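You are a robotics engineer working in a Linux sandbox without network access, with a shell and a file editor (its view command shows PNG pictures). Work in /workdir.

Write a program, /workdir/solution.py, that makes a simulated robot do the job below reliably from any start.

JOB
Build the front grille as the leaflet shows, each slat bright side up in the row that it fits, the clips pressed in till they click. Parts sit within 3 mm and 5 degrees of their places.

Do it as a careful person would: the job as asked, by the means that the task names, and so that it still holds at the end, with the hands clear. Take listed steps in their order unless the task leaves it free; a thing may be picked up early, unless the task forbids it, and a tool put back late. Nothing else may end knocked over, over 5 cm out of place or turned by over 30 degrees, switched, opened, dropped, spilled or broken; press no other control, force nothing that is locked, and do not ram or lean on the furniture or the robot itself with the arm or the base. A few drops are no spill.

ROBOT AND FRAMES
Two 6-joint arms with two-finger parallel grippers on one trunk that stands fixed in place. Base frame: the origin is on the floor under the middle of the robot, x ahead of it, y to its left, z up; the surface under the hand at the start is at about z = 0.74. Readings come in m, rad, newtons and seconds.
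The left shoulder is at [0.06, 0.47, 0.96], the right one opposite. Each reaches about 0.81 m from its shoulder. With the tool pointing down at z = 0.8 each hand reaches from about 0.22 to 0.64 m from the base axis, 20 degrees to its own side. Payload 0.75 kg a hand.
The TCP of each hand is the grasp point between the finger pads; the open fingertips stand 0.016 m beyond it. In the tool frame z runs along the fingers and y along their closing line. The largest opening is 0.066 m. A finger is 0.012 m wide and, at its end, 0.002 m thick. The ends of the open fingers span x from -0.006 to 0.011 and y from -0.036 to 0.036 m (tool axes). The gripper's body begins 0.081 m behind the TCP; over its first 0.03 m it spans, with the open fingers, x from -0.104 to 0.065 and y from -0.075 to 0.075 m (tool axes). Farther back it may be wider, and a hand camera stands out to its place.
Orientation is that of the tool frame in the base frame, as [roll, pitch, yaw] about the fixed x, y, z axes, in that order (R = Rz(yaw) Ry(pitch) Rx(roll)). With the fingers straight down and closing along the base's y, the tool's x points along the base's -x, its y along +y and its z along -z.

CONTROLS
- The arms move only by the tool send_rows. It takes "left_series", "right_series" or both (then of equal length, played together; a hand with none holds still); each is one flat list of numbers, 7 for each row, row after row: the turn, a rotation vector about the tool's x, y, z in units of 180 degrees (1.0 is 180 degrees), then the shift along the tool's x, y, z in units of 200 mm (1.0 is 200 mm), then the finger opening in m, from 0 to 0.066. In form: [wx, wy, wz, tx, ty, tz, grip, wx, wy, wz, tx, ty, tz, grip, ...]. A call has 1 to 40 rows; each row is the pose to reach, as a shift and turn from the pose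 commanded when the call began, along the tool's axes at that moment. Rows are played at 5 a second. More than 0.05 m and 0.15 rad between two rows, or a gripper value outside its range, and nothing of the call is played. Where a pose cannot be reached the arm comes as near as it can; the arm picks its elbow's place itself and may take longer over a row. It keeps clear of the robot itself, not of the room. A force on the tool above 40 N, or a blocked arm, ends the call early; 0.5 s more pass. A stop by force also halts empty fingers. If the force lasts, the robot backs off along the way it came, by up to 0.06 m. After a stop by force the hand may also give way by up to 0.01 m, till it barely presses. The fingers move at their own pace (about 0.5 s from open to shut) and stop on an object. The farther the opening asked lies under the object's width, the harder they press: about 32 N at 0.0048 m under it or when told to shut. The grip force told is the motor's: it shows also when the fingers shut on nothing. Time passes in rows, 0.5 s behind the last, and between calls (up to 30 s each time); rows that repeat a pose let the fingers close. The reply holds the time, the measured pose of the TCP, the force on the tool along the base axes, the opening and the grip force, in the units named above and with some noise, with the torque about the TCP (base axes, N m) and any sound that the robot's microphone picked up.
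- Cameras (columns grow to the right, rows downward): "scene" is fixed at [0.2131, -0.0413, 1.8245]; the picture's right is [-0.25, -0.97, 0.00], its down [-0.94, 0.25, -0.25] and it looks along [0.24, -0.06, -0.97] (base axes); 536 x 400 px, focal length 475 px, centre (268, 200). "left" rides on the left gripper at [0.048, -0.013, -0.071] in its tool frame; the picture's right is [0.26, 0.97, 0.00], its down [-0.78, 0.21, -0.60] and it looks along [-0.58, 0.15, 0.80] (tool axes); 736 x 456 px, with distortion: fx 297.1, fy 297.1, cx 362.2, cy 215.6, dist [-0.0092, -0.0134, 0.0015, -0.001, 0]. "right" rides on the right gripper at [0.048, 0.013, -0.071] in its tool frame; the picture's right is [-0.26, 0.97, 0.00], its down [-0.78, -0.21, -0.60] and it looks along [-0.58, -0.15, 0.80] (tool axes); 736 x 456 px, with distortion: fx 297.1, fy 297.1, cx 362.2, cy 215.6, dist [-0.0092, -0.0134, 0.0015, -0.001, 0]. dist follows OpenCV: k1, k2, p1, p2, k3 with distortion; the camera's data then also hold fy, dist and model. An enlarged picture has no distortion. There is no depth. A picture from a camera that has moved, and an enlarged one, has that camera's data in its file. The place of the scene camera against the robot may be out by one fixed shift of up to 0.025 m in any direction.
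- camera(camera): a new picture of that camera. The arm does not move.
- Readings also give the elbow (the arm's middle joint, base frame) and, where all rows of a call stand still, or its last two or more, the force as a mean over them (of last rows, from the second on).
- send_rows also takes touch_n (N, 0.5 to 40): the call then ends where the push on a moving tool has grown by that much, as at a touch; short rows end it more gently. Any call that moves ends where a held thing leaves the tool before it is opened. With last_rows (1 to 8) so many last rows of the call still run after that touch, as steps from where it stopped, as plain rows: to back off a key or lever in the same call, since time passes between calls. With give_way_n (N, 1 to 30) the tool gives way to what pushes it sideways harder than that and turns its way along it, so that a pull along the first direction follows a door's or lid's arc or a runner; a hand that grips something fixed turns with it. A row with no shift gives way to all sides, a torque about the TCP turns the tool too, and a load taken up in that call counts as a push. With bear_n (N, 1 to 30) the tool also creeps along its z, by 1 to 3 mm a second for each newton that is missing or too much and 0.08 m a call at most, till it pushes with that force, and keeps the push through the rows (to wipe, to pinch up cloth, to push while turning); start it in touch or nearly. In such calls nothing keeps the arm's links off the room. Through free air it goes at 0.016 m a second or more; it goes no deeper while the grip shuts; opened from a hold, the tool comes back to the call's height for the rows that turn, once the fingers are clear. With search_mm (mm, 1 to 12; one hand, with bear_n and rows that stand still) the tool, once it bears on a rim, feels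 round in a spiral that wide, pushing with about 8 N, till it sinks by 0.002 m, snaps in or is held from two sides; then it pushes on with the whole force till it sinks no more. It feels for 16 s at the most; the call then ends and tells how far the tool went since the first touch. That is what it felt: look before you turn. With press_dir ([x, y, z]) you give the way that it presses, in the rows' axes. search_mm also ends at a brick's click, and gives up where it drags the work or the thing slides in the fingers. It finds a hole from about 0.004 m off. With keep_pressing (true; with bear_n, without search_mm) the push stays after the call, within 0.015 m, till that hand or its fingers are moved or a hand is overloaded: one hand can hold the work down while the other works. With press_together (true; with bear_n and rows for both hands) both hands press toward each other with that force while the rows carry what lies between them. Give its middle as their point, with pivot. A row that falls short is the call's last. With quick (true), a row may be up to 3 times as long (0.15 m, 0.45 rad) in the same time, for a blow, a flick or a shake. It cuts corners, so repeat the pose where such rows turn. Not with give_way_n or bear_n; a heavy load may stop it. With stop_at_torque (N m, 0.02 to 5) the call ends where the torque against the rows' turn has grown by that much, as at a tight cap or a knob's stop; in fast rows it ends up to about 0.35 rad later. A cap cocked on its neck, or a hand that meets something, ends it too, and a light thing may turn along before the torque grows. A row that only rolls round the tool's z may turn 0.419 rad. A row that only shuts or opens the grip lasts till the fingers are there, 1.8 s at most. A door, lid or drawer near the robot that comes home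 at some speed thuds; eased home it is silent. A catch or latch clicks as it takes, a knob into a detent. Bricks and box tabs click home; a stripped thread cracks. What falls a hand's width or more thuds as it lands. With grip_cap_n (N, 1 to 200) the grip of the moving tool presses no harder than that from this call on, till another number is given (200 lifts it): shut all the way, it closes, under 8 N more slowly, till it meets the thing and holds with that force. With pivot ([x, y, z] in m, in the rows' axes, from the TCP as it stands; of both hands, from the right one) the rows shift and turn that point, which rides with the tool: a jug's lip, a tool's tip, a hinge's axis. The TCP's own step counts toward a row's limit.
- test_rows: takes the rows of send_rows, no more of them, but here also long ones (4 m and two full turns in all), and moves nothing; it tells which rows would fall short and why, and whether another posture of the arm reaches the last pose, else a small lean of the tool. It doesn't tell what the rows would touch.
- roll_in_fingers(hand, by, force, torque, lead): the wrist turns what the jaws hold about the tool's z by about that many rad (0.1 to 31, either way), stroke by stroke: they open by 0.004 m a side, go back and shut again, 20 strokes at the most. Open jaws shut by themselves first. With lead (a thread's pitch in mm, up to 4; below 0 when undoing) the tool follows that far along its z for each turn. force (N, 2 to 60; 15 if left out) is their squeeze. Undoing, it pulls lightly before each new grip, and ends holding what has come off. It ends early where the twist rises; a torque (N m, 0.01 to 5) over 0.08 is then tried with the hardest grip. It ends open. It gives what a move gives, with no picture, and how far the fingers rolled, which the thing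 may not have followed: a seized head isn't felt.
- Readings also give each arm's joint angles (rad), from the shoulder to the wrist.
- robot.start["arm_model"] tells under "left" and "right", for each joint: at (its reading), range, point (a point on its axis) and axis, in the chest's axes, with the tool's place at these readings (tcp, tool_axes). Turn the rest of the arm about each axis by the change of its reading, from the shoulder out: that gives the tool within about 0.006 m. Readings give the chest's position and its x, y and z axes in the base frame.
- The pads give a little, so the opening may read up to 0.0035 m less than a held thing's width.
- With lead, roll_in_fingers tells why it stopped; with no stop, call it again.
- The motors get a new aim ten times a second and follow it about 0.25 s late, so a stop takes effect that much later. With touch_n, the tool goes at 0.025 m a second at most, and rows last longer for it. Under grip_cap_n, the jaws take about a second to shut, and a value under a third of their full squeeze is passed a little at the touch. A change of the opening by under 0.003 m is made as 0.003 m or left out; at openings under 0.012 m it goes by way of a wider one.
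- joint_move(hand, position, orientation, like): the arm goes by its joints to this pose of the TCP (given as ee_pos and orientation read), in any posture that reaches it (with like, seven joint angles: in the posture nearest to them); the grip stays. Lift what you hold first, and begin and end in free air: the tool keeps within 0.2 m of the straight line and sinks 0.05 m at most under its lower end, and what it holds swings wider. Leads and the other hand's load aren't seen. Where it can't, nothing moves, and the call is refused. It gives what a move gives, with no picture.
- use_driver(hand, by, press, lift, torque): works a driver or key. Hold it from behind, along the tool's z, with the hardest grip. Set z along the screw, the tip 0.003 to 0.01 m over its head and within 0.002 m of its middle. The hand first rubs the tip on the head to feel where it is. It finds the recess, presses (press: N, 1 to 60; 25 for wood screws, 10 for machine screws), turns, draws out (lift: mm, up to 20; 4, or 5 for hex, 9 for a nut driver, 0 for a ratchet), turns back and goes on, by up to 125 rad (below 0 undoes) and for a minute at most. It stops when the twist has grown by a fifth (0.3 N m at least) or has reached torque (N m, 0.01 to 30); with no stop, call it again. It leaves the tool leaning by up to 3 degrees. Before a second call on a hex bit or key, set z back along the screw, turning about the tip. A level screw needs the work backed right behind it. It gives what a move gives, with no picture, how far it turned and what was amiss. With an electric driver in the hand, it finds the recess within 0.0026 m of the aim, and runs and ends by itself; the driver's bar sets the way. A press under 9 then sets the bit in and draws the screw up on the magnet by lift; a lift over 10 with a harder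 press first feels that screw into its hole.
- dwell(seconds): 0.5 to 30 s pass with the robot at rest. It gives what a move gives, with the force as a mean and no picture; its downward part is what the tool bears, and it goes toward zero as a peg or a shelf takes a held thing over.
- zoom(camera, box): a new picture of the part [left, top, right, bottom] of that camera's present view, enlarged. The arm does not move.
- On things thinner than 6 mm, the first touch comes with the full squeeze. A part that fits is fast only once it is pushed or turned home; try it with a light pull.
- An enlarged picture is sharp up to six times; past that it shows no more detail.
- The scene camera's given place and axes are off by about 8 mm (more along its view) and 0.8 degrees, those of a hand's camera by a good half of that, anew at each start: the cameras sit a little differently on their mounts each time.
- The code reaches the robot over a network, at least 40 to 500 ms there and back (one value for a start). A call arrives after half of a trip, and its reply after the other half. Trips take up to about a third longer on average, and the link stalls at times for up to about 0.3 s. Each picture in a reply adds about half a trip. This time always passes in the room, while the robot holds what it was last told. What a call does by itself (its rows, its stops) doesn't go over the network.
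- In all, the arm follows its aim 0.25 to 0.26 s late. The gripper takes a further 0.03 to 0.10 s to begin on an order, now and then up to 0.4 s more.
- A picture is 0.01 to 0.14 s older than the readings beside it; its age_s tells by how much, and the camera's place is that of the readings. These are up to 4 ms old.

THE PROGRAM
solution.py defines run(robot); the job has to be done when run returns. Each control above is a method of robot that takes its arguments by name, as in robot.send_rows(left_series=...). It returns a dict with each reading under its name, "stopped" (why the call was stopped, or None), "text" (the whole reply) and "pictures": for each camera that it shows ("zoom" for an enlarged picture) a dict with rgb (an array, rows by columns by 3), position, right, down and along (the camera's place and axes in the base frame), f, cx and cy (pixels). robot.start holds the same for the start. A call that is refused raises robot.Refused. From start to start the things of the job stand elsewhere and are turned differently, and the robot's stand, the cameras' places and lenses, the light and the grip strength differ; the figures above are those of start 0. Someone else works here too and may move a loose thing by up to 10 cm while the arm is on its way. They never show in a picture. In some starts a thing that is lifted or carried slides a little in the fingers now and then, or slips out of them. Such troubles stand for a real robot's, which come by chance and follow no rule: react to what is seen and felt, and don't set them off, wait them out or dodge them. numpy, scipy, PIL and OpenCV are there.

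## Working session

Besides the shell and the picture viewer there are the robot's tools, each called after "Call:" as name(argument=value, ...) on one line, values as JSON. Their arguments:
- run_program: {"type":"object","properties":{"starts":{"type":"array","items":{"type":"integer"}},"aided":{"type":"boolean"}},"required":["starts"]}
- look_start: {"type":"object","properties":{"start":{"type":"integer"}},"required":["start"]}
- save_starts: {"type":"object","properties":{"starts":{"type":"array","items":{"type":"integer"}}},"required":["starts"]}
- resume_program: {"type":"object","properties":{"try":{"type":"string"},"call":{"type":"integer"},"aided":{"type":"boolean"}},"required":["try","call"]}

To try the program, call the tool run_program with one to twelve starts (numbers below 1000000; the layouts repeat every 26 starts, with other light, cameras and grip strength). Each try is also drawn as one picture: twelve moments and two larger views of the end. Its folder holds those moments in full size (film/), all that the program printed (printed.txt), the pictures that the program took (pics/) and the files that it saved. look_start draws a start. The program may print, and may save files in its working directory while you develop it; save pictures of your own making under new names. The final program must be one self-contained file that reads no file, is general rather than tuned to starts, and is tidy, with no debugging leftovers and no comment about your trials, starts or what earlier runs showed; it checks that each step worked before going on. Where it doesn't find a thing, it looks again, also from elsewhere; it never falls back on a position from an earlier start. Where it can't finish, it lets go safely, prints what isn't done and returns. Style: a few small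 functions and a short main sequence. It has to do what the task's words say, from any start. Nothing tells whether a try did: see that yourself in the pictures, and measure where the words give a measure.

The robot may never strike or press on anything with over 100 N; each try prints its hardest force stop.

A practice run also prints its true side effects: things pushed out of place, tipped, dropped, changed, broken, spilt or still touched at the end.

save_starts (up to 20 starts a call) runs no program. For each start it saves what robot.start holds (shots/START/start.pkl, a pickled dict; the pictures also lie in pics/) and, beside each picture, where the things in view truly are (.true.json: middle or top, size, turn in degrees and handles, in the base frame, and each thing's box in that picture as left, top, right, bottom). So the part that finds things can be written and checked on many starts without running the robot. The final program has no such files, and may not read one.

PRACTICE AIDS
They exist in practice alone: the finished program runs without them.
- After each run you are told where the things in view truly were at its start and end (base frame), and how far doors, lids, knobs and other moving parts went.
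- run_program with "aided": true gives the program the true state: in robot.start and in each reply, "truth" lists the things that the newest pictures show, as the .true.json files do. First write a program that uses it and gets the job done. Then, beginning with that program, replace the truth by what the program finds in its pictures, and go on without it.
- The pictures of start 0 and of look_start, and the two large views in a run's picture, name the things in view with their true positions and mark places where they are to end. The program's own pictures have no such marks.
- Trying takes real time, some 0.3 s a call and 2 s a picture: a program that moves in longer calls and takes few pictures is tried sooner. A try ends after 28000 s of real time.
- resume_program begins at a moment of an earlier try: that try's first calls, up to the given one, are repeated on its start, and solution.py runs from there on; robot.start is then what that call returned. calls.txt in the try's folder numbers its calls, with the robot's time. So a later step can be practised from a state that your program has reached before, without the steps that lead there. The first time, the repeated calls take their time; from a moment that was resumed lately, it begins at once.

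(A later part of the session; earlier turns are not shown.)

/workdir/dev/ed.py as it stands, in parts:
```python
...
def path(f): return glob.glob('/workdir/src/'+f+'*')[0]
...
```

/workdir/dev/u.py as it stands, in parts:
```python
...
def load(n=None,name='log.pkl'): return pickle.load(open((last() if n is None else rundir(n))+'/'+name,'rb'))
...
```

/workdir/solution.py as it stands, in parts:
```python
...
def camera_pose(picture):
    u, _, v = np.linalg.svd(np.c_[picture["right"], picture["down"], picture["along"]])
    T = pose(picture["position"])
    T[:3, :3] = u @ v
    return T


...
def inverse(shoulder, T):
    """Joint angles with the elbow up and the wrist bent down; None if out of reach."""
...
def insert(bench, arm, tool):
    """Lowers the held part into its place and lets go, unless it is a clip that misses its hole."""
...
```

View /workdir/tmp/ends2.png

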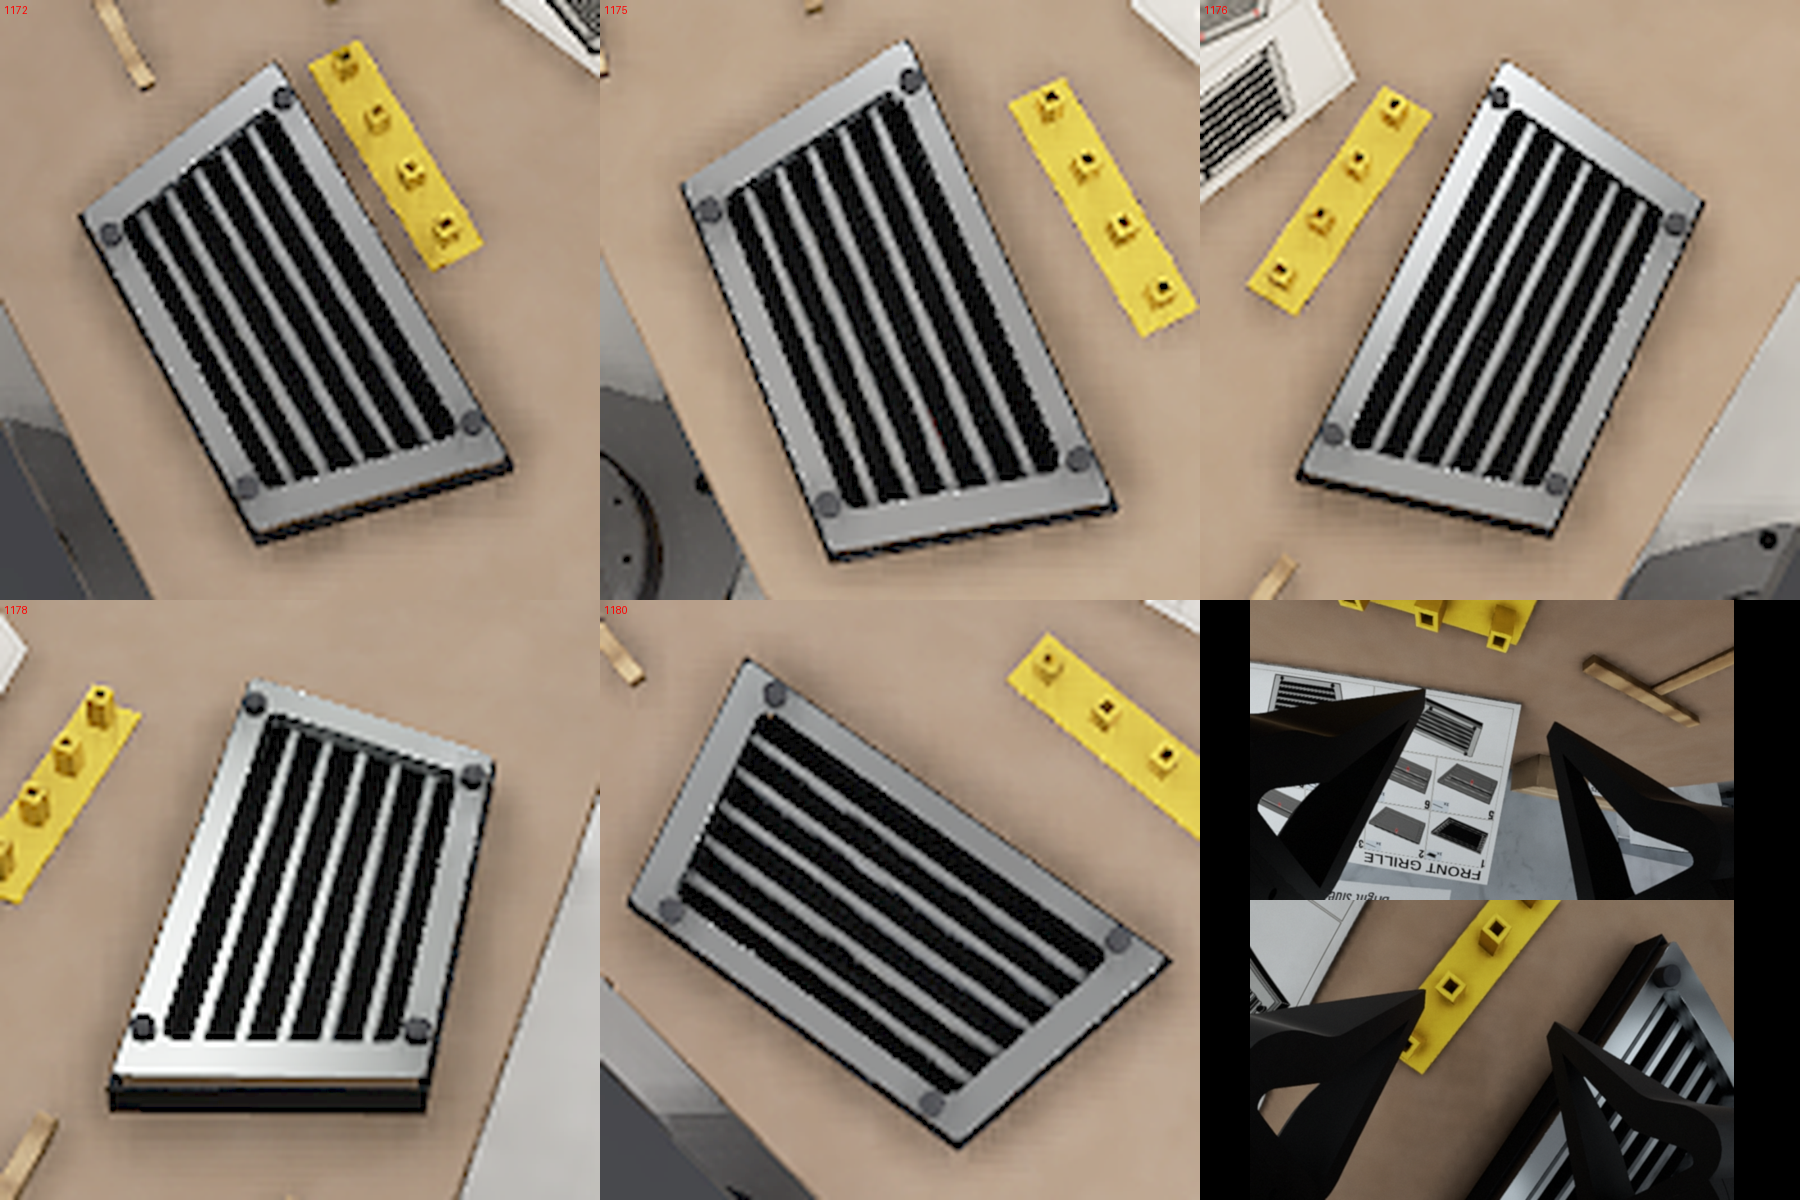

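Call:
run_program(starts=[1183,1184,1186,1188,1189,1190,1195,1199,1200,1202,1204,1210])

```text
start 1183: the program crashed; ended at 982 s after 638 calls; force stops 0; side effects: none; picture: runs/088_start1183/film.png
truly, at the start (base frame, m): grille frame middle [0.414, 0.022, 0.755], turned 77.0 degrees; shortest grille slat middle [0.49, 0.385, 0.76], turned 0.0 degrees; short grille slat middle [0.49, 0.505, 0.76], turned 0.0 degrees; medium grille slat middle [0.49, 0.345, 0.76], turned 0.0 degrees; long grille slat middle [0.49, 0.425, 0.76], turned 0.0 degrees; longest grille slat middle [0.49, 0.465, 0.76], turned 0.0 degrees; grille surround middle [0.475, -0.321, 0.747], turned -171.0 degrees; push clip middle [0.604, 0.241, 0.747], turned -50.0 degrees; push clip middle [0.62, 0.127, 0.766], turned -90.0 degrees; push clip middle [0.618, 0.057, 0.752], turned 7.0 degrees; push clip middle [0.609, -0.03, 0.747], turned 60.0 degrees; slat rest middle [0.49, 0.425, 0.746], turned 0.0 degrees; clip stand middle [0.62, 0.1, 0.757], turned -90.0 degrees
truly, at the end (base frame, m): grille frame middle [0.414, 0.022, 0.755], turned 77.0 degrees; shortest grille slat middle [0.49, 0.385, 0.76], turned 0.0 degrees; short grille slat middle [0.49, 0.505, 0.76], turned 0.0 degrees; medium grille slat middle [0.49, 0.345, 0.76], turned 0.0 degrees; long grille slat middle [0.49, 0.425, 0.76], turned 0.0 degrees; longest grille slat middle [0.362, 0.038, 0.769], turned -103.0 degrees; grille surround middle [0.475, -0.321, 0.747], turned -171.0 degrees; push clip middle [0.604, 0.241, 0.747], turned -50.0 degrees; push clip middle [0.62, 0.127, 0.766], turned -90.0 degrees; push clip middle [0.618, 0.057, 0.752], turned 7.0 degrees; push clip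 middle [0.609, -0.03, 0.747], turned 60.0 degrees
  ret = ret.dtype.type(ret / rcount)
solution.py:840: RuntimeWarning: All-NaN slice encountered
  return np.nanmedian([view.sample(view.light, view.project(line)) / usual(view, view.light) for view in views])
Setback: the slat is nowhere to be seen
Traceback (most recent call last):
  File "solution.py", line 1999, in run
    while left and attempt(bench, *left[0][1:]):
                   ~~~~~~~^^^^^^^^^^^^^^^^^^^^^
  File "solution.py", line 1979, in attempt
    tried(bench, work, partial(rng.uniform, 0, 3 * count))
    ~~~~~^^^^^^^^^^^^^^^^^^^^^^^^^^^^^^^^^^^^^^^^^^^^^^^^^
  File "solution.py", line 1958, in tried
    return action(bench, *arguments)
  File "solution.py", line 1673, in fit_slat
    T, length, neighbours = bench.stray or find_slat(bench, SLAT_LENGTHS[row])
                                           ~~~~~~~~~^^^^^^^^^^^^^^^^^^^^^^^^^^
  File "solution.py", line 1657, in find_slat
    for guess in slat_guesses(bench, length):
                 ~~~~~~~~~~~~^^^^^^^^^^^^^^^
  File "solution.py", line 1636, in slat_guesses
    for view in bench.sightings():
                ~~~~~~~~~~~~~~~^^
  File "solution.py", line 1149, in sightings
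    yield from map(blanked, self.hand_views())
  File "solution.py", line 1128, in hand_views
    yield from self.look_across(pose([0.48, y, TABLE]), 0.33, [np.eye(4)])
               ~~~~~~~~~~~~~~~~^^^^^^^^^^^^^^^^^^^^^^^^^^^^^^^^^^^^^^^^^^^
  File "solution.py", line 1071, in look_across
    return [self.look_from(arm, q) for q in min(paths, key=lambda path: abs(path[0][5] - arm.goal[5]))]
            ~~~~~~~~~~~~~~^^^^^^^^
  File "solution.py", line 1059, in look_from
    return arm.unfingered(arm.look())
                          ~~~~~~~~^^
  File "solution.py", line 515, in look
    view = View(picture, self.tool() @ self.mount)
                         ~~~~~~~~~^^
  File "solution.py", line 392, in tool
    return self.base @ forward(self.shoulder, (self.q if q is None else q) + self.offsets) @ self.tip
                                              ~~~~~~~~~~~~~~~~~~~~~~~~~~~~~^~~~~~~~~~~~~~
TypeError: unsupported operand type(s) for +: 'NoneType' and 'float'

start 1184: the program ran to its end; ended at 1978 s after 919 calls; force stops 0; side effects: none; picture: runs/088_start1184/film.png
truly, at the start (base frame, m): grille frame middle [0.401, -0.049, 0.755], turned -85.0 degrees; shortest grille slat middle [0.461, 0.256, 0.76], turned 1.0 degrees; short grille slat middle [0.484, 0.445, 0.748], turned -19.0 degrees; medium grille slat middle [0.476, 0.215, 0.76], turned -176.0 degrees; long grille slat middle [0.461, 0.296, 0.76], turned 1.0 degrees; longest grille slat middle [0.536, 0.328, 0.76], turned 179.0 degrees; grille surround middle [0.381, -0.495, 0.747], turned 74.0 degrees; push clip middle [0.592, 0.118, 0.747], turned 68.0 degrees; push clip middle [0.583, -0.041, 0.752], turned -175.0 degrees; push clip middle [0.638, -0.118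, 0.752], turned 93.0 degrees; push clip middle [0.646, -0.165, 0.766], turned -66.0 degrees; slat rest middle [0.461, 0.296, 0.746], turned 1.0 degrees; clip stand middle [0.612, -0.09, 0.757], turned -66.0 degrees
truly, at the end (base frame, m): grille frame middle [0.403, -0.052, 0.755], turned -85.0 degrees; shortest grille slat middle [0.349, -0.056, 0.756], turned -85.0 degrees; short grille slat middle [0.376, -0.053, 0.756], turned -85.0 degrees; medium grille slat middle [0.403, -0.051, 0.756], turned -85.0 degrees; long grille slat middle [0.429, -0.048, 0.756], turned 95.0 degrees; longest grille slat middle [0.456, -0.046, 0.756], turned 95.0 degrees; grille surround middle [0.403, -0.052, 0.772], turned -85.0 degrees; push clip middle [0.329, -0.173, 0.771], turned -69.0 degrees; push clip middle [0.308, 0.054, 0.771], turned 111.0 degrees; push clip middle [0.473, 0.107, 0.771], turned -67.0 degrees; push clip middle [0.501, -0.195, 0.771], turned -66.0 degrees

start 1186: the program ran to its end; ended at 1955 s after 934 calls; force stops 0; side effects: none; picture: runs/088_start1186/film.png
truly, at the start (base frame, m): grille frame middle [0.448, -0.169, 0.755], turned -92.0 degrees; shortest grille slat middle [0.437, 0.117, 0.76], turned -2.0 degrees; short grille slat middle [0.481, 0.297, 0.748], turned 7.0 degrees; medium grille slat middle [0.436, 0.077, 0.76], turned -2.0 degrees; long grille slat middle [0.439, 0.157, 0.76], turned -2.0 degrees; longest grille slat middle [0.44, 0.197, 0.76], turned -2.0 degrees; grille surround middle [0.498, -0.497, 0.747], turned 178.0 degrees; push clip middle [0.609, -0.032, 0.747], turned -141.0 degrees; push clip middle [0.633, -0.188, 0.752], turned -177.0 degrees; push clip middle [0.616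, -0.265, 0.766], turned -103.0 degrees; push clip middle [0.604, -0.319, 0.766], turned -103.0 degrees; clip stand middle [0.623, -0.238, 0.757], turned -103.0 degrees; slat rest middle [0.439, 0.157, 0.746], turned -2.0 degrees; leaflet middle [0.86, -0.232, 0.873], turned -104.0 degrees
truly, at the end (base frame, m): grille frame middle [0.445, -0.171, 0.755], turned -92.0 degrees; shortest grille slat middle [0.391, -0.17, 0.756], turned 88.0 degrees; short grille slat middle [0.418, -0.171, 0.756], turned 88.0 degrees; medium grille slat middle [0.445, -0.172, 0.756], turned -92.0 degrees; long grille slat middle [0.472, -0.172, 0.756], turned -92.0 degrees; longest grille slat middle [0.499, -0.173, 0.756], turned 88.0 degrees; grille surround middle [0.445, -0.171, 0.772], turned -92.0 degrees; push clip middle [0.356, -0.283, 0.771], turned 39.0 degrees; push clip middle [0.535, -0.023, 0.771], turned 161.0 degrees; push clip middle [0.525, -0.326, 0.771], turned -105.0 degrees; push clip middle [0.364, -0.054, 0.771], turned -75.0 degrees

start 1188: the program ran to its end; ended at 2083 s after 896 calls; force stops 0; side effects: none; picture: runs/088_start1188/film.png
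truly, at the start (base frame, m): grille frame middle [0.398, 0.045, 0.755], turned -88.0 degrees; shortest grille slat middle [0.433, 0.332, 0.76], turned 7.0 degrees; short grille slat middle [0.418, 0.451, 0.76], turned 7.0 degrees; medium grille slat middle [0.531, 0.276, 0.745], turned -175.0 degrees; long grille slat middle [0.428, 0.372, 0.76], turned 7.0 degrees; longest grille slat middle [0.423, 0.411, 0.76], turned 7.0 degrees; grille surround middle [0.479, -0.412, 0.747], turned -10.0 degrees; push clip middle [0.572, 0.074, 0.752], turned -23.0 degrees; push clip middle [0.573, 0.038, 0.766], turned -78.0 degrees; push clip middle [0.585, 0.004, 0.752], turned -153.0 degrees; push clip middle [0.595, -0.07, 0.766], turned -78.0 degrees; slat rest middle [0.428, 0.372, 0.746], turned 7.0 degrees; clip stand middle [0.578, 0.011, 0.757], turned -78.0 degrees; leaflet middle [0.763, 0.02, 0.873], turned -91.0 degrees
truly, at the end (base frame, m): grille frame middle [0.402, 0.045, 0.755], turned -88.0 degrees; shortest grille slat middle [0.348, 0.044, 0.756], turned -89.0 degrees; short grille slat middle [0.375, 0.045, 0.756], turned -88.0 degrees; medium grille slat middle [0.401, 0.045, 0.756], turned 92.0 degrees; long grille slat middle [0.428, 0.046, 0.756], turned -88.0 degrees; longest grille slat middle [0.455, 0.047, 0.756], turned -88.0 degrees; grille surround middle [0.402, 0.045, 0.772], turned -88.0 degrees; push clip middle [0.483, 0.199, 0.771], turned 156.0 degrees; push clip middle [0.32, -0.071, 0.771], turned -108.0 degrees; push clip middle [0.314, 0.157, 0.771], turned 146.0 degrees; push clip middle [0.491, -0.104, 0.771], turned -103.0 degrees
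Setback: the part slipped out of the fingers

start 1189: the program ran to its end; ended at 2386 s after 1089 calls; force stops 0; side effects: none; picture: runs/088_start1189/film.png
truly, at the start (base frame, m): grille frame middle [0.395, -0.036, 0.755], turned -88.0 degrees; shortest grille slat middle [0.416, 0.271, 0.76], turned -4.0 degrees; short grille slat middle [0.425, 0.391, 0.76], turned -4.0 degrees; medium grille slat middle [0.413, 0.231, 0.76], turned -4.0 degrees; long grille slat middle [0.419, 0.311, 0.76], turned -4.0 degrees; longest grille slat middle [0.422, 0.351, 0.76], turned -4.0 degrees; grille surround middle [0.454, -0.472, 0.747], turned -135.0 degrees; push clip middle [0.579, 0.095, 0.752], turned 100.0 degrees; push clip middle [0.589, 0.031, 0.766], turned -69.0 degrees; push clip middle [0.609, -0.02, 0.766], turned -69.0 degrees; push clip middle [0.629, -0.071, 0.766], turned -69.0 degrees; slat rest middle [0.419, 0.311, 0.746], turned -4.0 degrees; clip stand middle [0.599, 0.006, 0.757], turned -69.0 degrees
truly, at the end (base frame, m): grille frame middle [0.398, -0.042, 0.755], turned -87.0 degrees; shortest grille slat middle [0.343, -0.044, 0.756], turned -87.0 degrees; short grille slat middle [0.371, -0.044, 0.756], turned -87.0 degrees; medium grille slat middle [0.398, -0.041, 0.756], turned -87.0 degrees; long grille slat middle [0.424, -0.04, 0.756], turned 93.0 degrees; longest grille slat middle [0.451, -0.038, 0.756], turned 93.0 degrees; grille surround middle [0.398, -0.042, 0.772], turned -87.0 degrees; push clip middle [0.49, -0.189, 0.771], turned -140.0 degrees; push clip middle [0.475, 0.114, 0.771], turned -68.0 degrees; push clip middle [0.319, -0.16, 0.771], turned 112.0 degrees; push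 clip middle [0.307, 0.068, 0.771], turned 134.0 degrees
Setback: the right arm was stopped: stopped in row 13 (right hand): the held thing left the tool; the commanded pose is now the measured one

start 1190: the program ran to its end; ended at 2307 s after 1034 calls; force stops 0; side effects: none; picture: runs/088_start1190/film.png
truly, at the start (base frame, m): grille frame middle [0.416, -0.095, 0.755], turned -88.0 degrees; shortest grille slat middle [0.444, 0.192, 0.76], turned -12.0 degrees; short grille slat middle [0.537, 0.348, 0.748], turned 15.0 degrees; medium grille slat middle [0.436, 0.152, 0.76], turned -12.0 degrees; long grille slat middle [0.452, 0.231, 0.76], turned -12.0 degrees; longest grille slat middle [0.46, 0.27, 0.76], turned -12.0 degrees; grille surround middle [0.545, -0.483, 0.747], turned 156.0 degrees; push clip middle [0.602, 0.044, 0.747], turned 148.0 degrees; push clip middle [0.646, -0.113, 0.752], turned 76.0 degrees; push clip middle [0.616, -0.201, 0.752], turned 48.0 degrees; push clip middle [0.619, -0.253, 0.766], turned -103.0 degrees; slat rest middle [0.452, 0.231, 0.746], turned -12.0 degrees; clip stand middle [0.638, -0.172, 0.757], turned -103.0 degrees
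truly, at the end (base frame, m): grille frame middle [0.417, -0.099, 0.755], turned -88.0 degrees; shortest grille slat middle [0.364, -0.101, 0.756], turned 92.0 degrees; short grille slat middle [0.391, -0.1, 0.756], turned 92.0 degrees; medium grille slat middle [0.417, -0.099, 0.756], turned -88.0 degrees; long grille slat middle [0.445, -0.098, 0.756], turned -88.0 degrees; longest grille slat middle [0.471, -0.098, 0.756], turned 92.0 degrees; grille surround middle [0.417, -0.099, 0.772], turned -88.0 degrees; push clip middle [0.337, -0.217, 0.771], turned -115.0 degrees; push clip middle [0.496, 0.056, 0.771], turned 23.0 degrees; push clip middle [0.508, -0.247, 0.771], turned -167.0 degrees; push clip middle [0.328, 0.012, 0.771], turned -56.0 degrees
Setback: the fingers did not get hold of the part

start 1195: the program ran to its end; ended at 2124 s after 997 calls; force stops 0; side effects: none; picture: runs/088_start1195/film.png
truly, at the start (base frame, m): grille frame middle [0.415, 0.0, 0.755], turned -95.0 degrees; shortest grille slat middle [0.451, 0.328, 0.76], turned -7.0 degrees; short grille slat middle [0.465, 0.447, 0.76], turned -7.0 degrees; medium grille slat middle [0.446, 0.288, 0.76], turned -7.0 degrees; long grille slat middle [0.456, 0.367, 0.76], turned -7.0 degrees; longest grille slat middle [0.46, 0.407, 0.76], turned -7.0 degrees; grille surround middle [0.541, -0.427, 0.747], turned 168.0 degrees; push clip middle [0.543, 0.104, 0.747], turned -71.0 degrees; push clip middle [0.584, 0.035, 0.752], turned 20.0 degrees; push clip middle [0.58, -0.063, 0.766], turned -85.0 degrees; push clip middle [0.599, -0.195, 0.747], turned 76.0 degrees; clip stand middle [0.578, -0.035, 0.757], turned -85.0 degrees; slat rest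 middle [0.456, 0.367, 0.746], turned -7.0 degrees; leaflet middle [0.781, 0.064, 0.873], turned -86.0 degrees
truly, at the end (base frame, m): grille frame middle [0.414, -0.001, 0.755], turned -94.0 degrees; shortest grille slat middle [0.36, 0.004, 0.756], turned -94.0 degrees; short grille slat middle [0.387, 0.002, 0.756], turned -94.0 degrees; medium grille slat middle [0.414, 0.0, 0.756], turned -94.0 degrees; long grille slat middle [0.441, -0.002, 0.756], turned -94.0 degrees; longest grille slat middle [0.469, -0.004, 0.756], turned 86.0 degrees; grille surround middle [0.415, -0.001, 0.772], turned -94.0 degrees; push clip middle [0.488, -0.158, 0.771], turned 155.0 degrees; push clip middle [0.511, 0.144, 0.771], turned 33.0 degrees; push clip middle [0.321, -0.108, 0.771], turned -59.0 degrees; push clip middle [0.338, 0.12, 0.771], turned -101.0 degrees
Setback: the fingers did not get hold of the part

start 1199: the program ran to its end; ended at 1881 s after 901 calls; force stops 0; side effects: none; picture: runs/088_start1199/film.png
truly, at the start (base frame, m): grille frame middle [0.438, -0.104, 0.755], turned -99.0 degrees; shortest grille slat middle [0.49, 0.185, 0.76], turned 0.0 degrees; short grille slat middle [0.489, 0.404, 0.748], turned 26.0 degrees; medium grille slat middle [0.49, 0.145, 0.76], turned 0.0 degrees; long grille slat middle [0.49, 0.225, 0.76], turned 0.0 degrees; longest grille slat middle [0.49, 0.265, 0.76], turned 0.0 degrees; grille surround middle [0.575, -0.546, 0.747], turned -11.0 degrees; push clip middle [0.64, 0.028, 0.747], turned -10.0 degrees; push clip middle [0.617, -0.162, 0.766], turned -82.0 degrees; push clip middle [0.598, -0.204, 0.75], turned -129.0 degrees; push clip middle [0.616, -0.273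, 0.752], turned 54.0 degrees; clip stand middle [0.621, -0.189, 0.757], turned -82.0 degrees; slat rest middle [0.49, 0.225, 0.746], turned 0.0 degrees
truly, at the end (base frame, m): grille frame middle [0.439, -0.104, 0.755], turned -99.0 degrees; shortest grille slat middle [0.386, -0.097, 0.756], turned -99.0 degrees; short grille slat middle [0.412, -0.099, 0.756], turned 81.0 degrees; medium grille slat middle [0.439, -0.104, 0.756], turned -99.0 degrees; long grille slat middle [0.466, -0.108, 0.756], turned -99.0 degrees; longest grille slat middle [0.493, -0.112, 0.756], turned 81.0 degrees; grille surround middle [0.439, -0.104, 0.772], turned -99.0 degrees; push clip middle [0.338, -0.204, 0.771], turned 90.0 degrees; push clip middle [0.5, -0.267, 0.771], turned -74.0 degrees; push clip middle [0.372, 0.022, 0.771], turned -49.0 degrees; push clip middle [0.546, 0.033, 0.771], turned -59.0 degrees

start 1200: the program ran to its end; ended at 1999 s after 902 calls; force stops 0; side effects: none; picture: runs/088_start1200/film.png
truly, at the start (base frame, m): grille frame middle [0.392, -0.134, 0.755], turned -89.0 degrees; shortest grille slat middle [0.443, 0.145, 0.76], turned -4.0 degrees; short grille slat middle [0.527, 0.285, 0.748], turned 160.0 degrees; medium grille slat middle [0.44, 0.105, 0.76], turned -4.0 degrees; long grille slat middle [0.446, 0.185, 0.76], turned -4.0 degrees; longest grille slat middle [0.449, 0.225, 0.76], turned -4.0 degrees; grille surround middle [0.517, -0.565, 0.747], turned -147.0 degrees; push clip middle [0.622, 0.029, 0.747], turned 145.0 degrees; push clip middle [0.583, -0.112, 0.752], turned 171.0 degrees; push clip middle [0.569, -0.145, 0.766], turned -108.0 degrees; push clip middle [0.592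, -0.261, 0.747], turned 133.0 degrees; slat rest middle [0.446, 0.185, 0.746], turned -4.0 degrees; clip stand middle [0.577, -0.119, 0.757], turned -108.0 degrees
truly, at the end (base frame, m): grille frame middle [0.392, -0.138, 0.755], turned -89.0 degrees; shortest grille slat middle [0.338, -0.139, 0.756], turned -89.0 degrees; short grille slat middle [0.365, -0.138, 0.756], turned 91.0 degrees; medium grille slat middle [0.392, -0.138, 0.756], turned -89.0 degrees; long grille slat middle [0.419, -0.137, 0.756], turned -89.0 degrees; longest grille slat middle [0.446, -0.138, 0.756], turned 91.0 degrees; grille surround middle [0.392, -0.138, 0.772], turned -89.0 degrees; push clip middle [0.48, -0.288, 0.771], turned 105.0 degrees; push clip middle [0.309, -0.254, 0.771], turned -69.0 degrees; push clip middle [0.305, -0.026, 0.771], turned -75.0 degrees; push clip middle [0.474, 0.015, 0.771], turned -54.0 degrees

start 1202: the program ran to its end; ended at 2161 s after 905 calls; force stops 0; side effects: none; picture: runs/088_start1202/film.png
truly, at the start (base frame, m): grille frame middle [0.446, -0.086, 0.755], turned -85.0 degrees; shortest grille slat middle [0.414, 0.229, 0.76], turned -4.0 degrees; short grille slat middle [0.422, 0.349, 0.76], turned -4.0 degrees; medium grille slat middle [0.411, 0.189, 0.76], turned -4.0 degrees; long grille slat middle [0.417, 0.269, 0.76], turned -4.0 degrees; longest grille slat middle [0.419, 0.309, 0.76], turned -4.0 degrees; grille surround middle [0.485, -0.438, 0.747], turned 178.0 degrees; push clip middle [0.604, 0.002, 0.749], turned -23.0 degrees; push clip middle [0.585, -0.238, 0.747], turned 178.0 degrees; push clip middle [0.623, -0.264, 0.747], turned 164.0 degrees; slat rest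 middle [0.417, 0.269, 0.746], turned -4.0 degrees; clip stand middle [0.62, -0.1, 0.757], turned -90.0 degrees
truly, at the end (base frame, m): grille frame middle [0.444, -0.086, 0.755], turned -84.0 degrees; shortest grille slat middle [0.39, -0.09, 0.756], turned 96.0 degrees; short grille slat middle [0.417, -0.088, 0.756], turned 96.0 degrees; medium grille slat middle [0.444, -0.085, 0.756], turned 96.0 degrees; long grille slat middle [0.471, -0.083, 0.756], turned 96.0 degrees; longest grille slat middle [0.498, -0.08, 0.756], turned 96.0 degrees; grille surround middle [0.444, -0.085, 0.772], turned -84.0 degrees; push clip middle [0.543, -0.228, 0.771], turned -35.0 degrees; push clip middle [0.348, 0.02, 0.771], turned -39.0 degrees; push clip middle [0.513, 0.074, 0.771], turned -135.0 degrees

start 1204: the program ran to its end; ended at 1900 s after 865 calls; force stops 0; side effects: none; picture: runs/088_start1204/film.png
truly, at the start (base frame, m): grille frame middle [0.417, -0.087, 0.755], turned -84.0 degrees; shortest grille slat middle [0.522, 0.175, 0.76], turned 178.0 degrees; short grille slat middle [0.47, 0.396, 0.748], turned -27.0 degrees; medium grille slat middle [0.441, 0.151, 0.76], turned -1.0 degrees; long grille slat middle [0.442, 0.231, 0.76], turned -1.0 degrees; longest grille slat middle [0.442, 0.271, 0.76], turned -1.0 degrees; grille surround middle [0.648, -0.423, 0.747], turned 0.0 degrees; push clip middle [0.576, 0.012, 0.747], turned -93.0 degrees; push clip middle [0.636, -0.114, 0.752], turned -70.0 degrees; push clip middle [0.637, -0.136, 0.752], turned -18.0 degrees; push clip middle [0.625, -0.21, 0.752], turned 63.0 degrees; slat rest middle [0.442, 0.231, 0.746], turned -1.0 degrees
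truly, at the end (base frame, m): grille frame middle [0.42, -0.09, 0.755], turned -83.0 degrees; shortest grille slat middle [0.366, -0.096, 0.756], turned 97.0 degrees; short grille slat middle [0.392, -0.094, 0.756], turned -83.0 degrees; medium grille slat middle [0.419, -0.09, 0.756], turned -83.0 degrees; long grille slat middle [0.446, -0.086, 0.756], turned 97.0 degrees; longest grille slat middle [0.473, -0.083, 0.756], turned 97.0 degrees; grille surround middle [0.42, -0.09, 0.772], turned -83.0 degrees; push clip middle [0.322, 0.013, 0.771], turned 21.0 degrees; push clip middle [0.349, -0.214, 0.771], turned -16.0 degrees; push clip middle [0.522, -0.231, 0.771], turned -147.0 degrees; push clip middle [0.486, 0.07, 0.771], turned -162.0 degrees

start 1210: the program ran to its end; ended at 2129 s after 989 calls; force stops 0; side effects: none; picture: runs/088_start1210/film.png
truly, at the start (base frame, m): grille frame middle [0.401, -0.049, 0.755], turned -85.0 degrees; shortest grille slat middle [0.461, 0.256, 0.76], turned 1.0 degrees; short grille slat middle [0.484, 0.445, 0.748], turned -19.0 degrees; medium grille slat middle [0.476, 0.215, 0.76], turned -176.0 degrees; long grille slat middle [0.461, 0.296, 0.76], turned 1.0 degrees; longest grille slat middle [0.536, 0.328, 0.76], turned 179.0 degrees; grille surround middle [0.381, -0.495, 0.747], turned 74.0 degrees; push clip middle [0.592, 0.118, 0.747], turned 68.0 degrees; push clip middle [0.583, -0.041, 0.752], turned -175.0 degrees; push clip middle [0.638, -0.118, 0.752], turned 93.0 degrees; push clip middle [0.646, -0.165, 0.766], turned -66.0 degrees; clip stand middle [0.612, -0.09, 0.757], turned -66.0 degrees; slat rest middle [0.461, 0.296, 0.746], turned 1.0 degrees
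truly, at the end (base frame, m): grille frame middle [0.402, -0.051, 0.755], turned -84.0 degrees; shortest grille slat middle [0.348, -0.056, 0.756], turned -84.0 degrees; short grille slat middle [0.375, -0.053, 0.756], turned 96.0 degrees; medium grille slat middle [0.401, -0.05, 0.756], turned -84.0 degrees; long grille slat middle [0.428, -0.048, 0.756], turned 96.0 degrees; longest grille slat middle [0.456, -0.046, 0.756], turned 96.0 degrees; grille surround middle [0.402, -0.051, 0.772], turned -84.0 degrees; push clip middle [0.328, -0.173, 0.771], turned -64.0 degrees; push clip middle [0.471, 0.108, 0.771], turned 40.0 degrees; push clip middle [0.306, 0.054, 0.771], turned -109.0 degrees; push clip middle [0.501, -0.194, 0.771], turned -64.0 degrees
Setback: the fingers did not get hold of the part
Setback: the clip is not to be seen in the fingers
Setback: the clip is askew in the fingers
```

```bash
cd /workdir && cut -c1-220 runs/088_start1183/printed.txt | head -40; ls runs/088_start1183/pics | grep png | tr '\n' ' '
```

```text
Setback: the left arm was stopped: stopped in row 6 (right hand): the arm was blocked (hand on the other arm); the commanded pose is now the measured one
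numpy/_core/fromnumeric.py:3860: RuntimeWarning: Mean of empty slice.
  return _methods._mean(a, axis=axis, dtype=dtype,
numpy/_core/_methods.py:144: RuntimeWarning: invalid value encountered in divide
  ret = ret.dtype.type(ret / rcount)
solution.py:840: RuntimeWarning: All-NaN slice encountered
  return np.nanmedian([view.sample(view.light, view.project(line)) / usual(view, view.light) for view in views])
Setback: the slat is nowhere to be seen
Traceback (most recent call last):
  File "solution.py", line 1999, in run
    while left and attempt(bench, *left[0][1:]):
                   ~~~~~~~^^^^^^^^^^^^^^^^^^^^^
  File "solution.py", line 1979, in attempt
    tried(bench, work, partial(rng.uniform, 0, 3 * count))
    ~~~~~^^^^^^^^^^^^^^^^^^^^^^^^^^^^^^^^^^^^^^^^^^^^^^^^^
  File "solution.py", line 1958, in tried
    return action(bench, *arguments)
  File "solution.py", line 1673, in fit_slat
    T, length, neighbours = bench.stray or find_slat(bench, SLAT_LENGTHS[row])
                                           ~~~~~~~~~^^^^^^^^^^^^^^^^^^^^^^^^^^
  File "solution.py", line 1657, in find_slat
    for guess in slat_guesses(bench, length):
                 ~~~~~~~~~~~~^^^^^^^^^^^^^^^
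  File "solution.py", line 1636, in slat_guesses
    for view in bench.sightings():
                ~~~~~~~~~~~~~~~^^
  File "solution.py", line 1149, in sightings
    yield from map(blanked, self.hand_views())
  File "solution.py", line 1128, in hand_views
    yield from self.look_across(pose([0.48, y, TABLE]), 0.33, [np.eye(4)])
               ~~~~~~~~~~~~~~~~^^^^^^^^^^^^^^^^^^^^^^^^^^^^^^^^^^^^^^^^^^^
  File "solution.py", line 1071, in look_across
    return [self.look_from(arm, q) for q in min(paths, key=lambda path: abs(path[0][5] - arm.goal[5]))]
            ~~~~~~~~~~~~~~^^^^^^^^
  File "solution.py", line 1059, in look_from
    return arm.unfingered(arm.look())
000_left.png 000_right.png 000_scene.png 004_zoom.png 005_zoom.png 006_zoom.png 007_zoom.png 011_left.png 015_left.png 018_left.png 022_left.png 026_left.png 030_left.png 034_left.png 037_left.png 041_left.png 045_left.png 049_left.png 055_right.png 058_right.png 062_right.png 065_right.png 070_right.png 073_right.png 077_right.png 080_right.png 083_right.png 087_right.png 090_right.png 093_zoom.png 094_zoom.png 095_zoom.png 096_zoom.png 100_zoom.png 102_zoom.png 105_zoom.png 108_zoom.png 112_zoom.png 113_zoom.png 114_zoom.png 115_zoom.png 119_left.png 122_left.png 126_left.png 150_left.png 153_left.png 161_left.png 165_left.png 168_zoom.png 169_zoom.png 170_zoom.png 171_zoom.png 175_left.png 178_left.png 181_left.png 185_left.png 188_left.png 191_left.png 195_left.png 198_left.png 203_right.png 207_left.png 211_left.png 215_right.png 220_left.png 223_left.png 226_left.png 229_left.png 233_left.png 236_left.png 239_left.png 244_right.png 248_left.png 251_left.png 255_left.png 259_right.png 264_left.png 267_left.png 270_left.png 273_left.png 276_left.png 280_left.png 283_left.png 286_left.png 289_left.png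 292_left.png 295_left.png 299_left.png 302_left.png 305_left.png 308_left.png 311_left.png 315_left.png 319_right.png 324_left.png 327_left.png 330_left.png 333_left.png 336_left.png 339_left.png 342_left.png 346_left.png 349_left.png 352_left.png 355_left.png 358_left.png 361_left.png 364_left.png 368_left.png 371_left.png 374_left.png 377_left.png 380_left.png 383_left.png 386_left.png 390_left.png 393_left.png 396_left.png 399_left.png 403_right.png 408_left.png 411_left.png 414_left.png 417_left.png 420_left.png 423_left.png 426_left.png 430_left.png 433_left.png 436_left.png 439_left.png 442_left.png 445_left.png 448_left.png 451_left.png 455_left.png 458_left.png 461_left.png 464_left.png 467_left.png 470_left.png 473_left.png 476_left.png 479_left.png 483_left.png 486_left.png 489_left.png 492_left.png 495_left.png 500_left.png 504_left.png 506_zoom.png 507_zoom.png 508_zoom.png 509_zoom.png 512_left.png 515_left.png 518_left.png 521_left.png 524_left.png 528_left.png 531_left.png 534_left.png 537_left.png 540_left.png 543_left.png 546_left.png 551_right.png 554_right.png 557_right.png 561_left.png 564_left.png 568_left.png 571_left.png 574_left.png 577_left.png 580_left.png 583_left.png 586_left.png 589_left.png 594_right.png 598_left.png 601_left.png 604_left.png 607_left.png 610_left.png 613_left.png 616_left.png 619_left.png 622_left.png 626_left.png 629_left.png 632_left.png 635_left.png 639_right.png 643_left.png 646_left.png 649_left.png 652_left.png 656_left.png 660_right.png 664_left.png 667_left.png 670_left.png 673_left.png 676_left.png 679_left.png 682_left.png 686_left.png 689_left.png 693_right.png 
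```

View /workdir/runs/088_start1183/film.png

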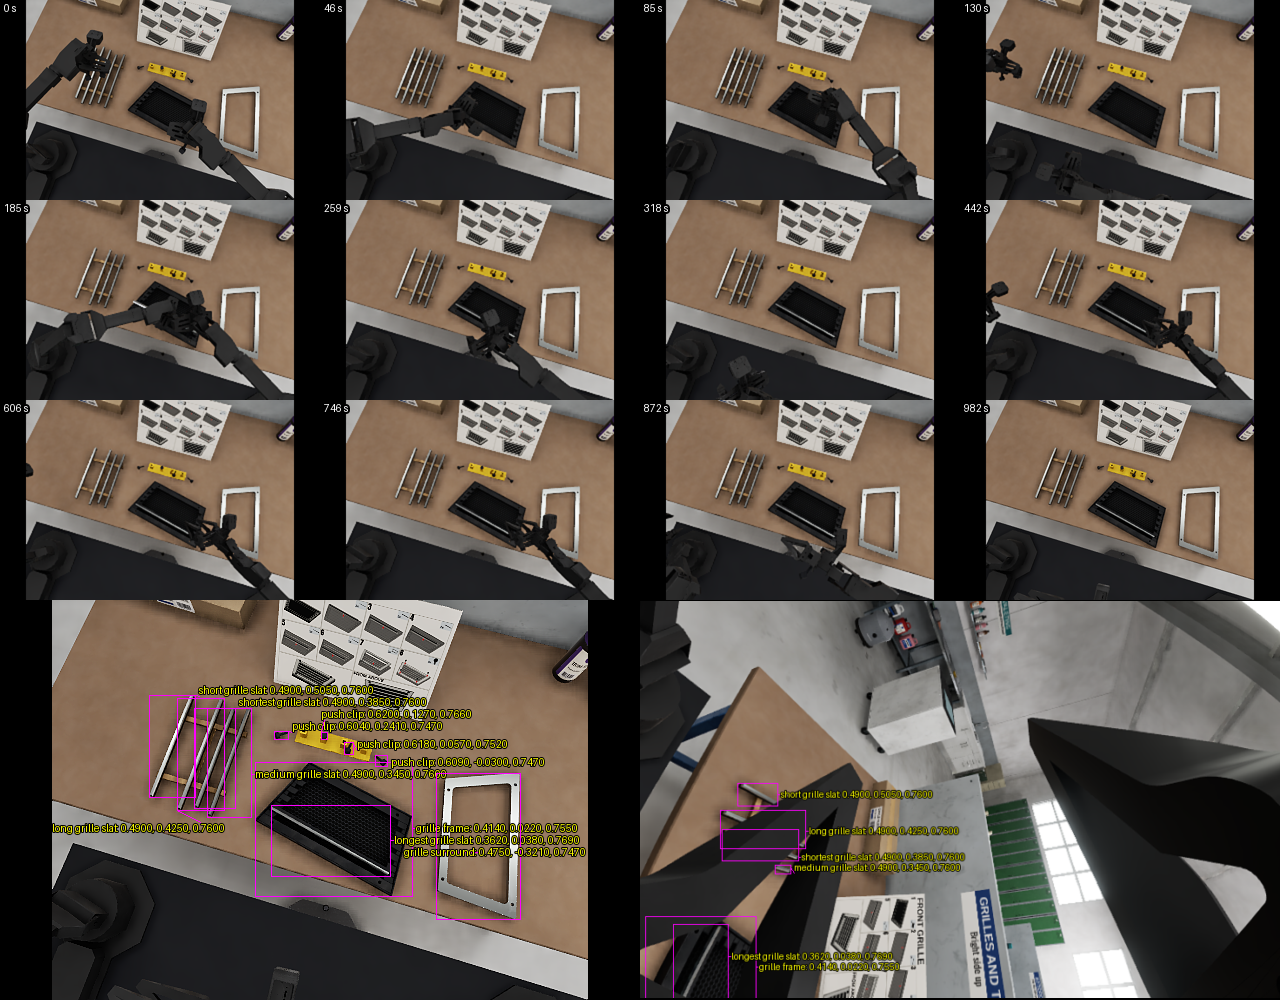

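```bash
cd /workdir && python3 - <<'EOF'
import json,glob,numpy as np,sys
sys.path.insert(0,'.')
import solution as S
np.set_printoptions(precision=3,suppress=True,linewidth=200)
d='runs/088_start1183/pics/'
M=None
def mount(side):
    s=1 if side=='left' else -1
    return S.camera_pose(dict(position=[0.048,-0.013*s,-0.071],right=[0.26*s,0.97,0],down=[-0.78,0.21*s,-0.6],along=[-0.58,0.15*s,0.8]))
for f in sorted(glob.glob(d+'*.json'))[:75]:
    j=json.load(open(f)); n=f.split('/')[-1]
    side='left' if 'left' in n or n[:3] in('100','102') else 'right'
    if j['position'][2]>1.5: continue
    T=S.camera_pose(j)@np.linalg.inv(mount(side))
    print(n,T[:3,3],S.inverse(np.array([0.06,0.47*(1 if side=='left' else -1),0.96]),T))
EOF
sed -n 1,125p runs/088_start1183/calls.txt | awk '{printf "%s %s %s | ", $1,$2,substr($4,1,4)}'
```

```text
000_left.json [0.42  0.344 1.038] [-0.339  0.09   1.532  0.002  1.542 -0.334]
000_right.json [ 0.279 -0.069  1.044] [1.071 0.366 1.121 0.    1.678 1.064]
011_left.json [0.366 0.055 0.852] [-0.926  0.423  1.821 -0.068  0.353 -2.228]
015_left.json [0.454 0.166 0.871] [-0.388  0.53   1.648 -0.908  0.995 -2.193]
018_left.json [0.508 0.152 0.887] [-0.372  1.031  0.663 -0.746  1.746 -1.573]
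022_left.json [0.403 0.031 0.893] [-0.9    0.757  0.965 -0.022  1.364 -1.478]
026_left.json [0.364 0.114 0.888] [-0.697  0.237  2.178 -1.791  0.411 -1.19 ]
030_left.json [0.368 0.107 0.909] [-0.956  0.23   1.891  0.403  0.566  0.734]
034_left.json [0.293 0.087 0.88 ] [-1.325  0.304  2.111  1.415  0.743  1.078]
037_left.json [0.384 0.057 0.902] [-1.05   0.539  1.384  0.442  1.083  1.443]
041_left.json [0.455 0.041 0.869] [-0.773  1.008  0.575 -0.155  1.575  2.008]
045_left.json [ 0.308 -0.064  0.879] [-1.361  0.982  0.748  0.72   1.477  2.206]
049_left.json [0.448 0.164 0.915] [-0.523  0.348  1.674 -0.493  0.851  2.234]
055_right.json [ 0.433 -0.001  0.881] [ 0.834  0.832  0.892  0.209  1.219 -2.342]
058_right.json [ 0.329 -0.037  0.906] [ 1.166  0.356  1.74  -0.65   0.685 -1.783]
062_right.json [0.314 0.051 0.896] [ 1.346  0.941  0.769 -0.716  1.514 -1.451]
065_right.json [0.298 0.013 0.859] [ 1.387  0.696  1.436 -0.975  1.086 -1.342]
070_right.json [ 0.22  -0.042  0.826] [ 1.182  0.475  1.722  0.095  0.828 -0.816]
073_right.json [ 0.22  -0.042  0.826] [ 1.182  0.474  1.722  0.096  0.828 -0.816]
077_right.json [ 0.22  -0.042  0.827] [ 1.182  0.473  1.723  0.097  0.828 -0.816]
080_right.json [ 0.22  -0.042  0.827] [ 1.182  0.473  1.722  0.097  0.828 -0.815]
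083_right.json [ 0.22  -0.043  0.827] [ 1.177  0.46   1.75   0.116  0.792 -0.82 ]
087_right.json [0.286 0.022 0.936] [ 1.089  0.74   0.856  0.138  1.573 -0.603]
090_right.json [ 0.223 -0.049  0.836] [ 1.198  0.314  2.049  0.028  0.304 -0.427]
100_zoom.json [0.407 0.599 0.879] [ 0.38   0.189  1.962 -0.054  0.968  0.426]
102_zoom.json [0.407 0.599 0.879] [ 0.377  0.189  1.963 -0.05   0.968  0.427]
105_zoom.json [-0.04   0.198  0.856] [ 1.8    1.137  0.432 -0.297  1.184 -0.174]
108_zoom.json [-0.031  0.201  0.86 ] [ 1.787  1.126  0.446 -0.305  1.167 -0.17 ]
119_left.json [0.427 0.499 0.938] [ 0.24   0.122  1.868 -0.323  1.204 -1.177]
122_left.json [0.535 0.5   0.936] [ 0.19   0.46   1.365 -0.31   1.353 -1.276]
126_left.json [0.494 0.465 0.862] [ 0.005  0.4    1.701 -0.044  1.02   0.057]
150_left.json [0.375 0.027 0.9  ] [-0.942  0.648  1.142 -0.031  1.243  1.08 ]
153_left.json [0.375 0.027 0.9  ] [-0.942  0.647  1.141 -0.031  1.244  1.08 ]
161_left.json [0.297 0.069 0.913] [-1.019  0.348  1.602 -0.047  1.048  0.888]
165_left.json [0.297 0.069 0.914] [-1.02   0.348  1.601 -0.047  1.048  0.888]
175_left.json [0.18  0.532 0.923] [ 0.39  -0.686  2.624  0.065  1.211  0.992]
178_left.json [0.234 0.625 0.918] [ 0.676 -0.282  2.367  0.068  1.067  1.261]
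181_left.json [0.245 0.489 0.937] [ 0.053 -0.477  2.449  0.052  1.197  0.65 ]
185_left.json [0.298 0.583 0.93 ] [ 0.401 -0.186  2.229  0.059  1.134  1.002]
188_left.json [0.123 0.586 0.917] [ 0.976 -0.736  2.669  0.069  1.171  1.56 ]
191_left.json [0.18  0.675 0.909] [ 0.989 -0.266  2.387  0.073  1.005  1.572]
195_left.json [0.228 0.517 0.935] [ 0.21  -0.527  2.492  0.06   1.194  0.801]
198_left.json [0.282 0.609 0.925] [ 0.518 -0.19   2.251  0.062  1.106  1.11 ]
203_right.json [0.064 0.192 1.103] [ 1.592  0.837  0.264 -0.094  1.317  0.886]
207_left.json [0.038 0.615 0.911] [ 2.086 -0.357  2.525 -0.277  1.311 -0.317]
211_left.json [0.103 0.701 0.908] [ 1.7   -0.109  2.307 -0.396  1.221 -0.632]
215_right.json [0.064 0.195 1.093] [ 1.591  0.824  0.324 -0.093  1.28   0.887]
220_left.json [0.036 0.615 0.911] [ 2.101 -0.357  2.524 -0.272  1.312 -0.307]
223_left.json [0.1   0.698 0.909] [ 1.713 -0.119  2.315 -0.394  1.225 -0.616]
226_left.json [0.376 0.424 1.027] [-0.023 -0.386  2.138 -0.233  0.983 -2.447]
229_left.json [0.07  0.6   0.926] [ 1.979 -0.494  2.568 -0.314  1.384 -0.438]
233_left.json [0.13  0.685 0.921] [ 1.592 -0.196  2.343 -0.408  1.231 -0.742]
236_left.json [0.13  0.565 0.938] [ 1.632 -0.729  2.653 -0.393  1.424 -0.782]
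239_left.json [0.188 0.652 0.935] [ 1.338 -0.312  2.399 -0.459  1.199 -0.982]
244_right.json [0.064 0.193 1.105] [ 1.592  0.825  0.284 -0.093  1.302  0.889]
248_left.json [0.088 0.642 0.926] [ 1.806 -0.353  2.466 -0.357  1.309 -0.569]
251_left.json [0.152 0.732 0.925] [ 1.519 -0.056  2.178 -0.427  1.226 -0.807]
255_left.json [0.327 0.519 1.017] [ 0.427 -0.471  2.229 -0.374  1.136 -1.974]
1 2.8 join | 2 6.5 join | 3 6.6 zoom | 4 6.7 zoom | 5 6.9 zoom | 6 7.0 zoom | 7 18.9 send | 8 19.9 send | 9 19.9 came | 10 23.1 send | 11 24.1 send | 12 24.2 came | 13 27.2 send | 14 28.2 send | 15 28.3 came | 16 31.5 send | 17 32.5 send | 18 32.5 came | 19 37.0 send | 20 38.0 send | 21 38.0 came | 22 45.8 send | 23 46.8 send | 24 46.9 came | 25 50.7 send | 26 51.7 send | 27 51.8 came | 28 54.6 send | 29 55.6 send | 30 55.6 came | 31 58.0 send | 32 59.0 send | 33 59.1 came | 34 62.3 send | 35 63.3 send | 36 63.4 came | 37 67.6 send | 38 68.6 send | 39 68.7 came | 40 76.2 send | 41 84.5 send | 42 85.5 send | 43 85.6 came | 44 88.0 send | 45 89.0 send | 46 89.1 came | 47 91.3 send | 48 92.3 send | 49 92.4 came | 50 94.4 send | 51 95.4 send | 52 95.5 came | 53 100.0 send | 54 100.8 send | 55 101.8 send | 56 101.8 came | 57 102.8 send | 58 103.9 send | 59 103.9 came | 60 104.9 send | 61 105.9 send | 62 106.0 came | 63 107.0 send | 64 108.0 send | 65 108.1 came | 66 109.1 send | 67 110.1 send | 68 110.2 came | 69 112.4 send | 70 113.4 send | 71 113.5 came | 72 115.9 send | 73 116.9 send | 74 117.0 came | 75 119.8 send | 76 119.9 zoom | 77 120.0 zoom | 78 120.2 zoom | 79 120.3 zoom | 80 129.9 send | 81 131.1 send | 82 131.2 zoom | 83 132.5 send | 84 132.6 zoom | 85 134.4 send | 86 135.7 send | 87 135.7 zoom | 88 137.0 send | 89 137.1 zoom | 90 141.2 send | 91 145.0 send | 92 145.1 zoom | 93 145.2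 zoom | 94 145.4 zoom | 95 145.5 zoom | 96 153.9 send | 97 154.9 send | 98 155.0 came | 99 156.9 send | 100 157.9 send | 101 158.0 came | 102 163.8 send | 103 164.8 send | 104 164.9 came | 105 166.2 send | 106 169.2 send | 107 171.5 send | 108 173.7 send | 109 175.9 send | 110 177.9 send | 111 179.1 send | 112 181.7 send | 113 185.4 send | 114 187.6 send | 115 188.4 send | 116 189.6 send | 117 190.4 send | 118 192.4 send | 119 193.6 send | 120 194.9 send | 121 195.9 send | 122 196.9 send | 123 198.2 send | 124 199.2 send | 125 199.2 came | 
```

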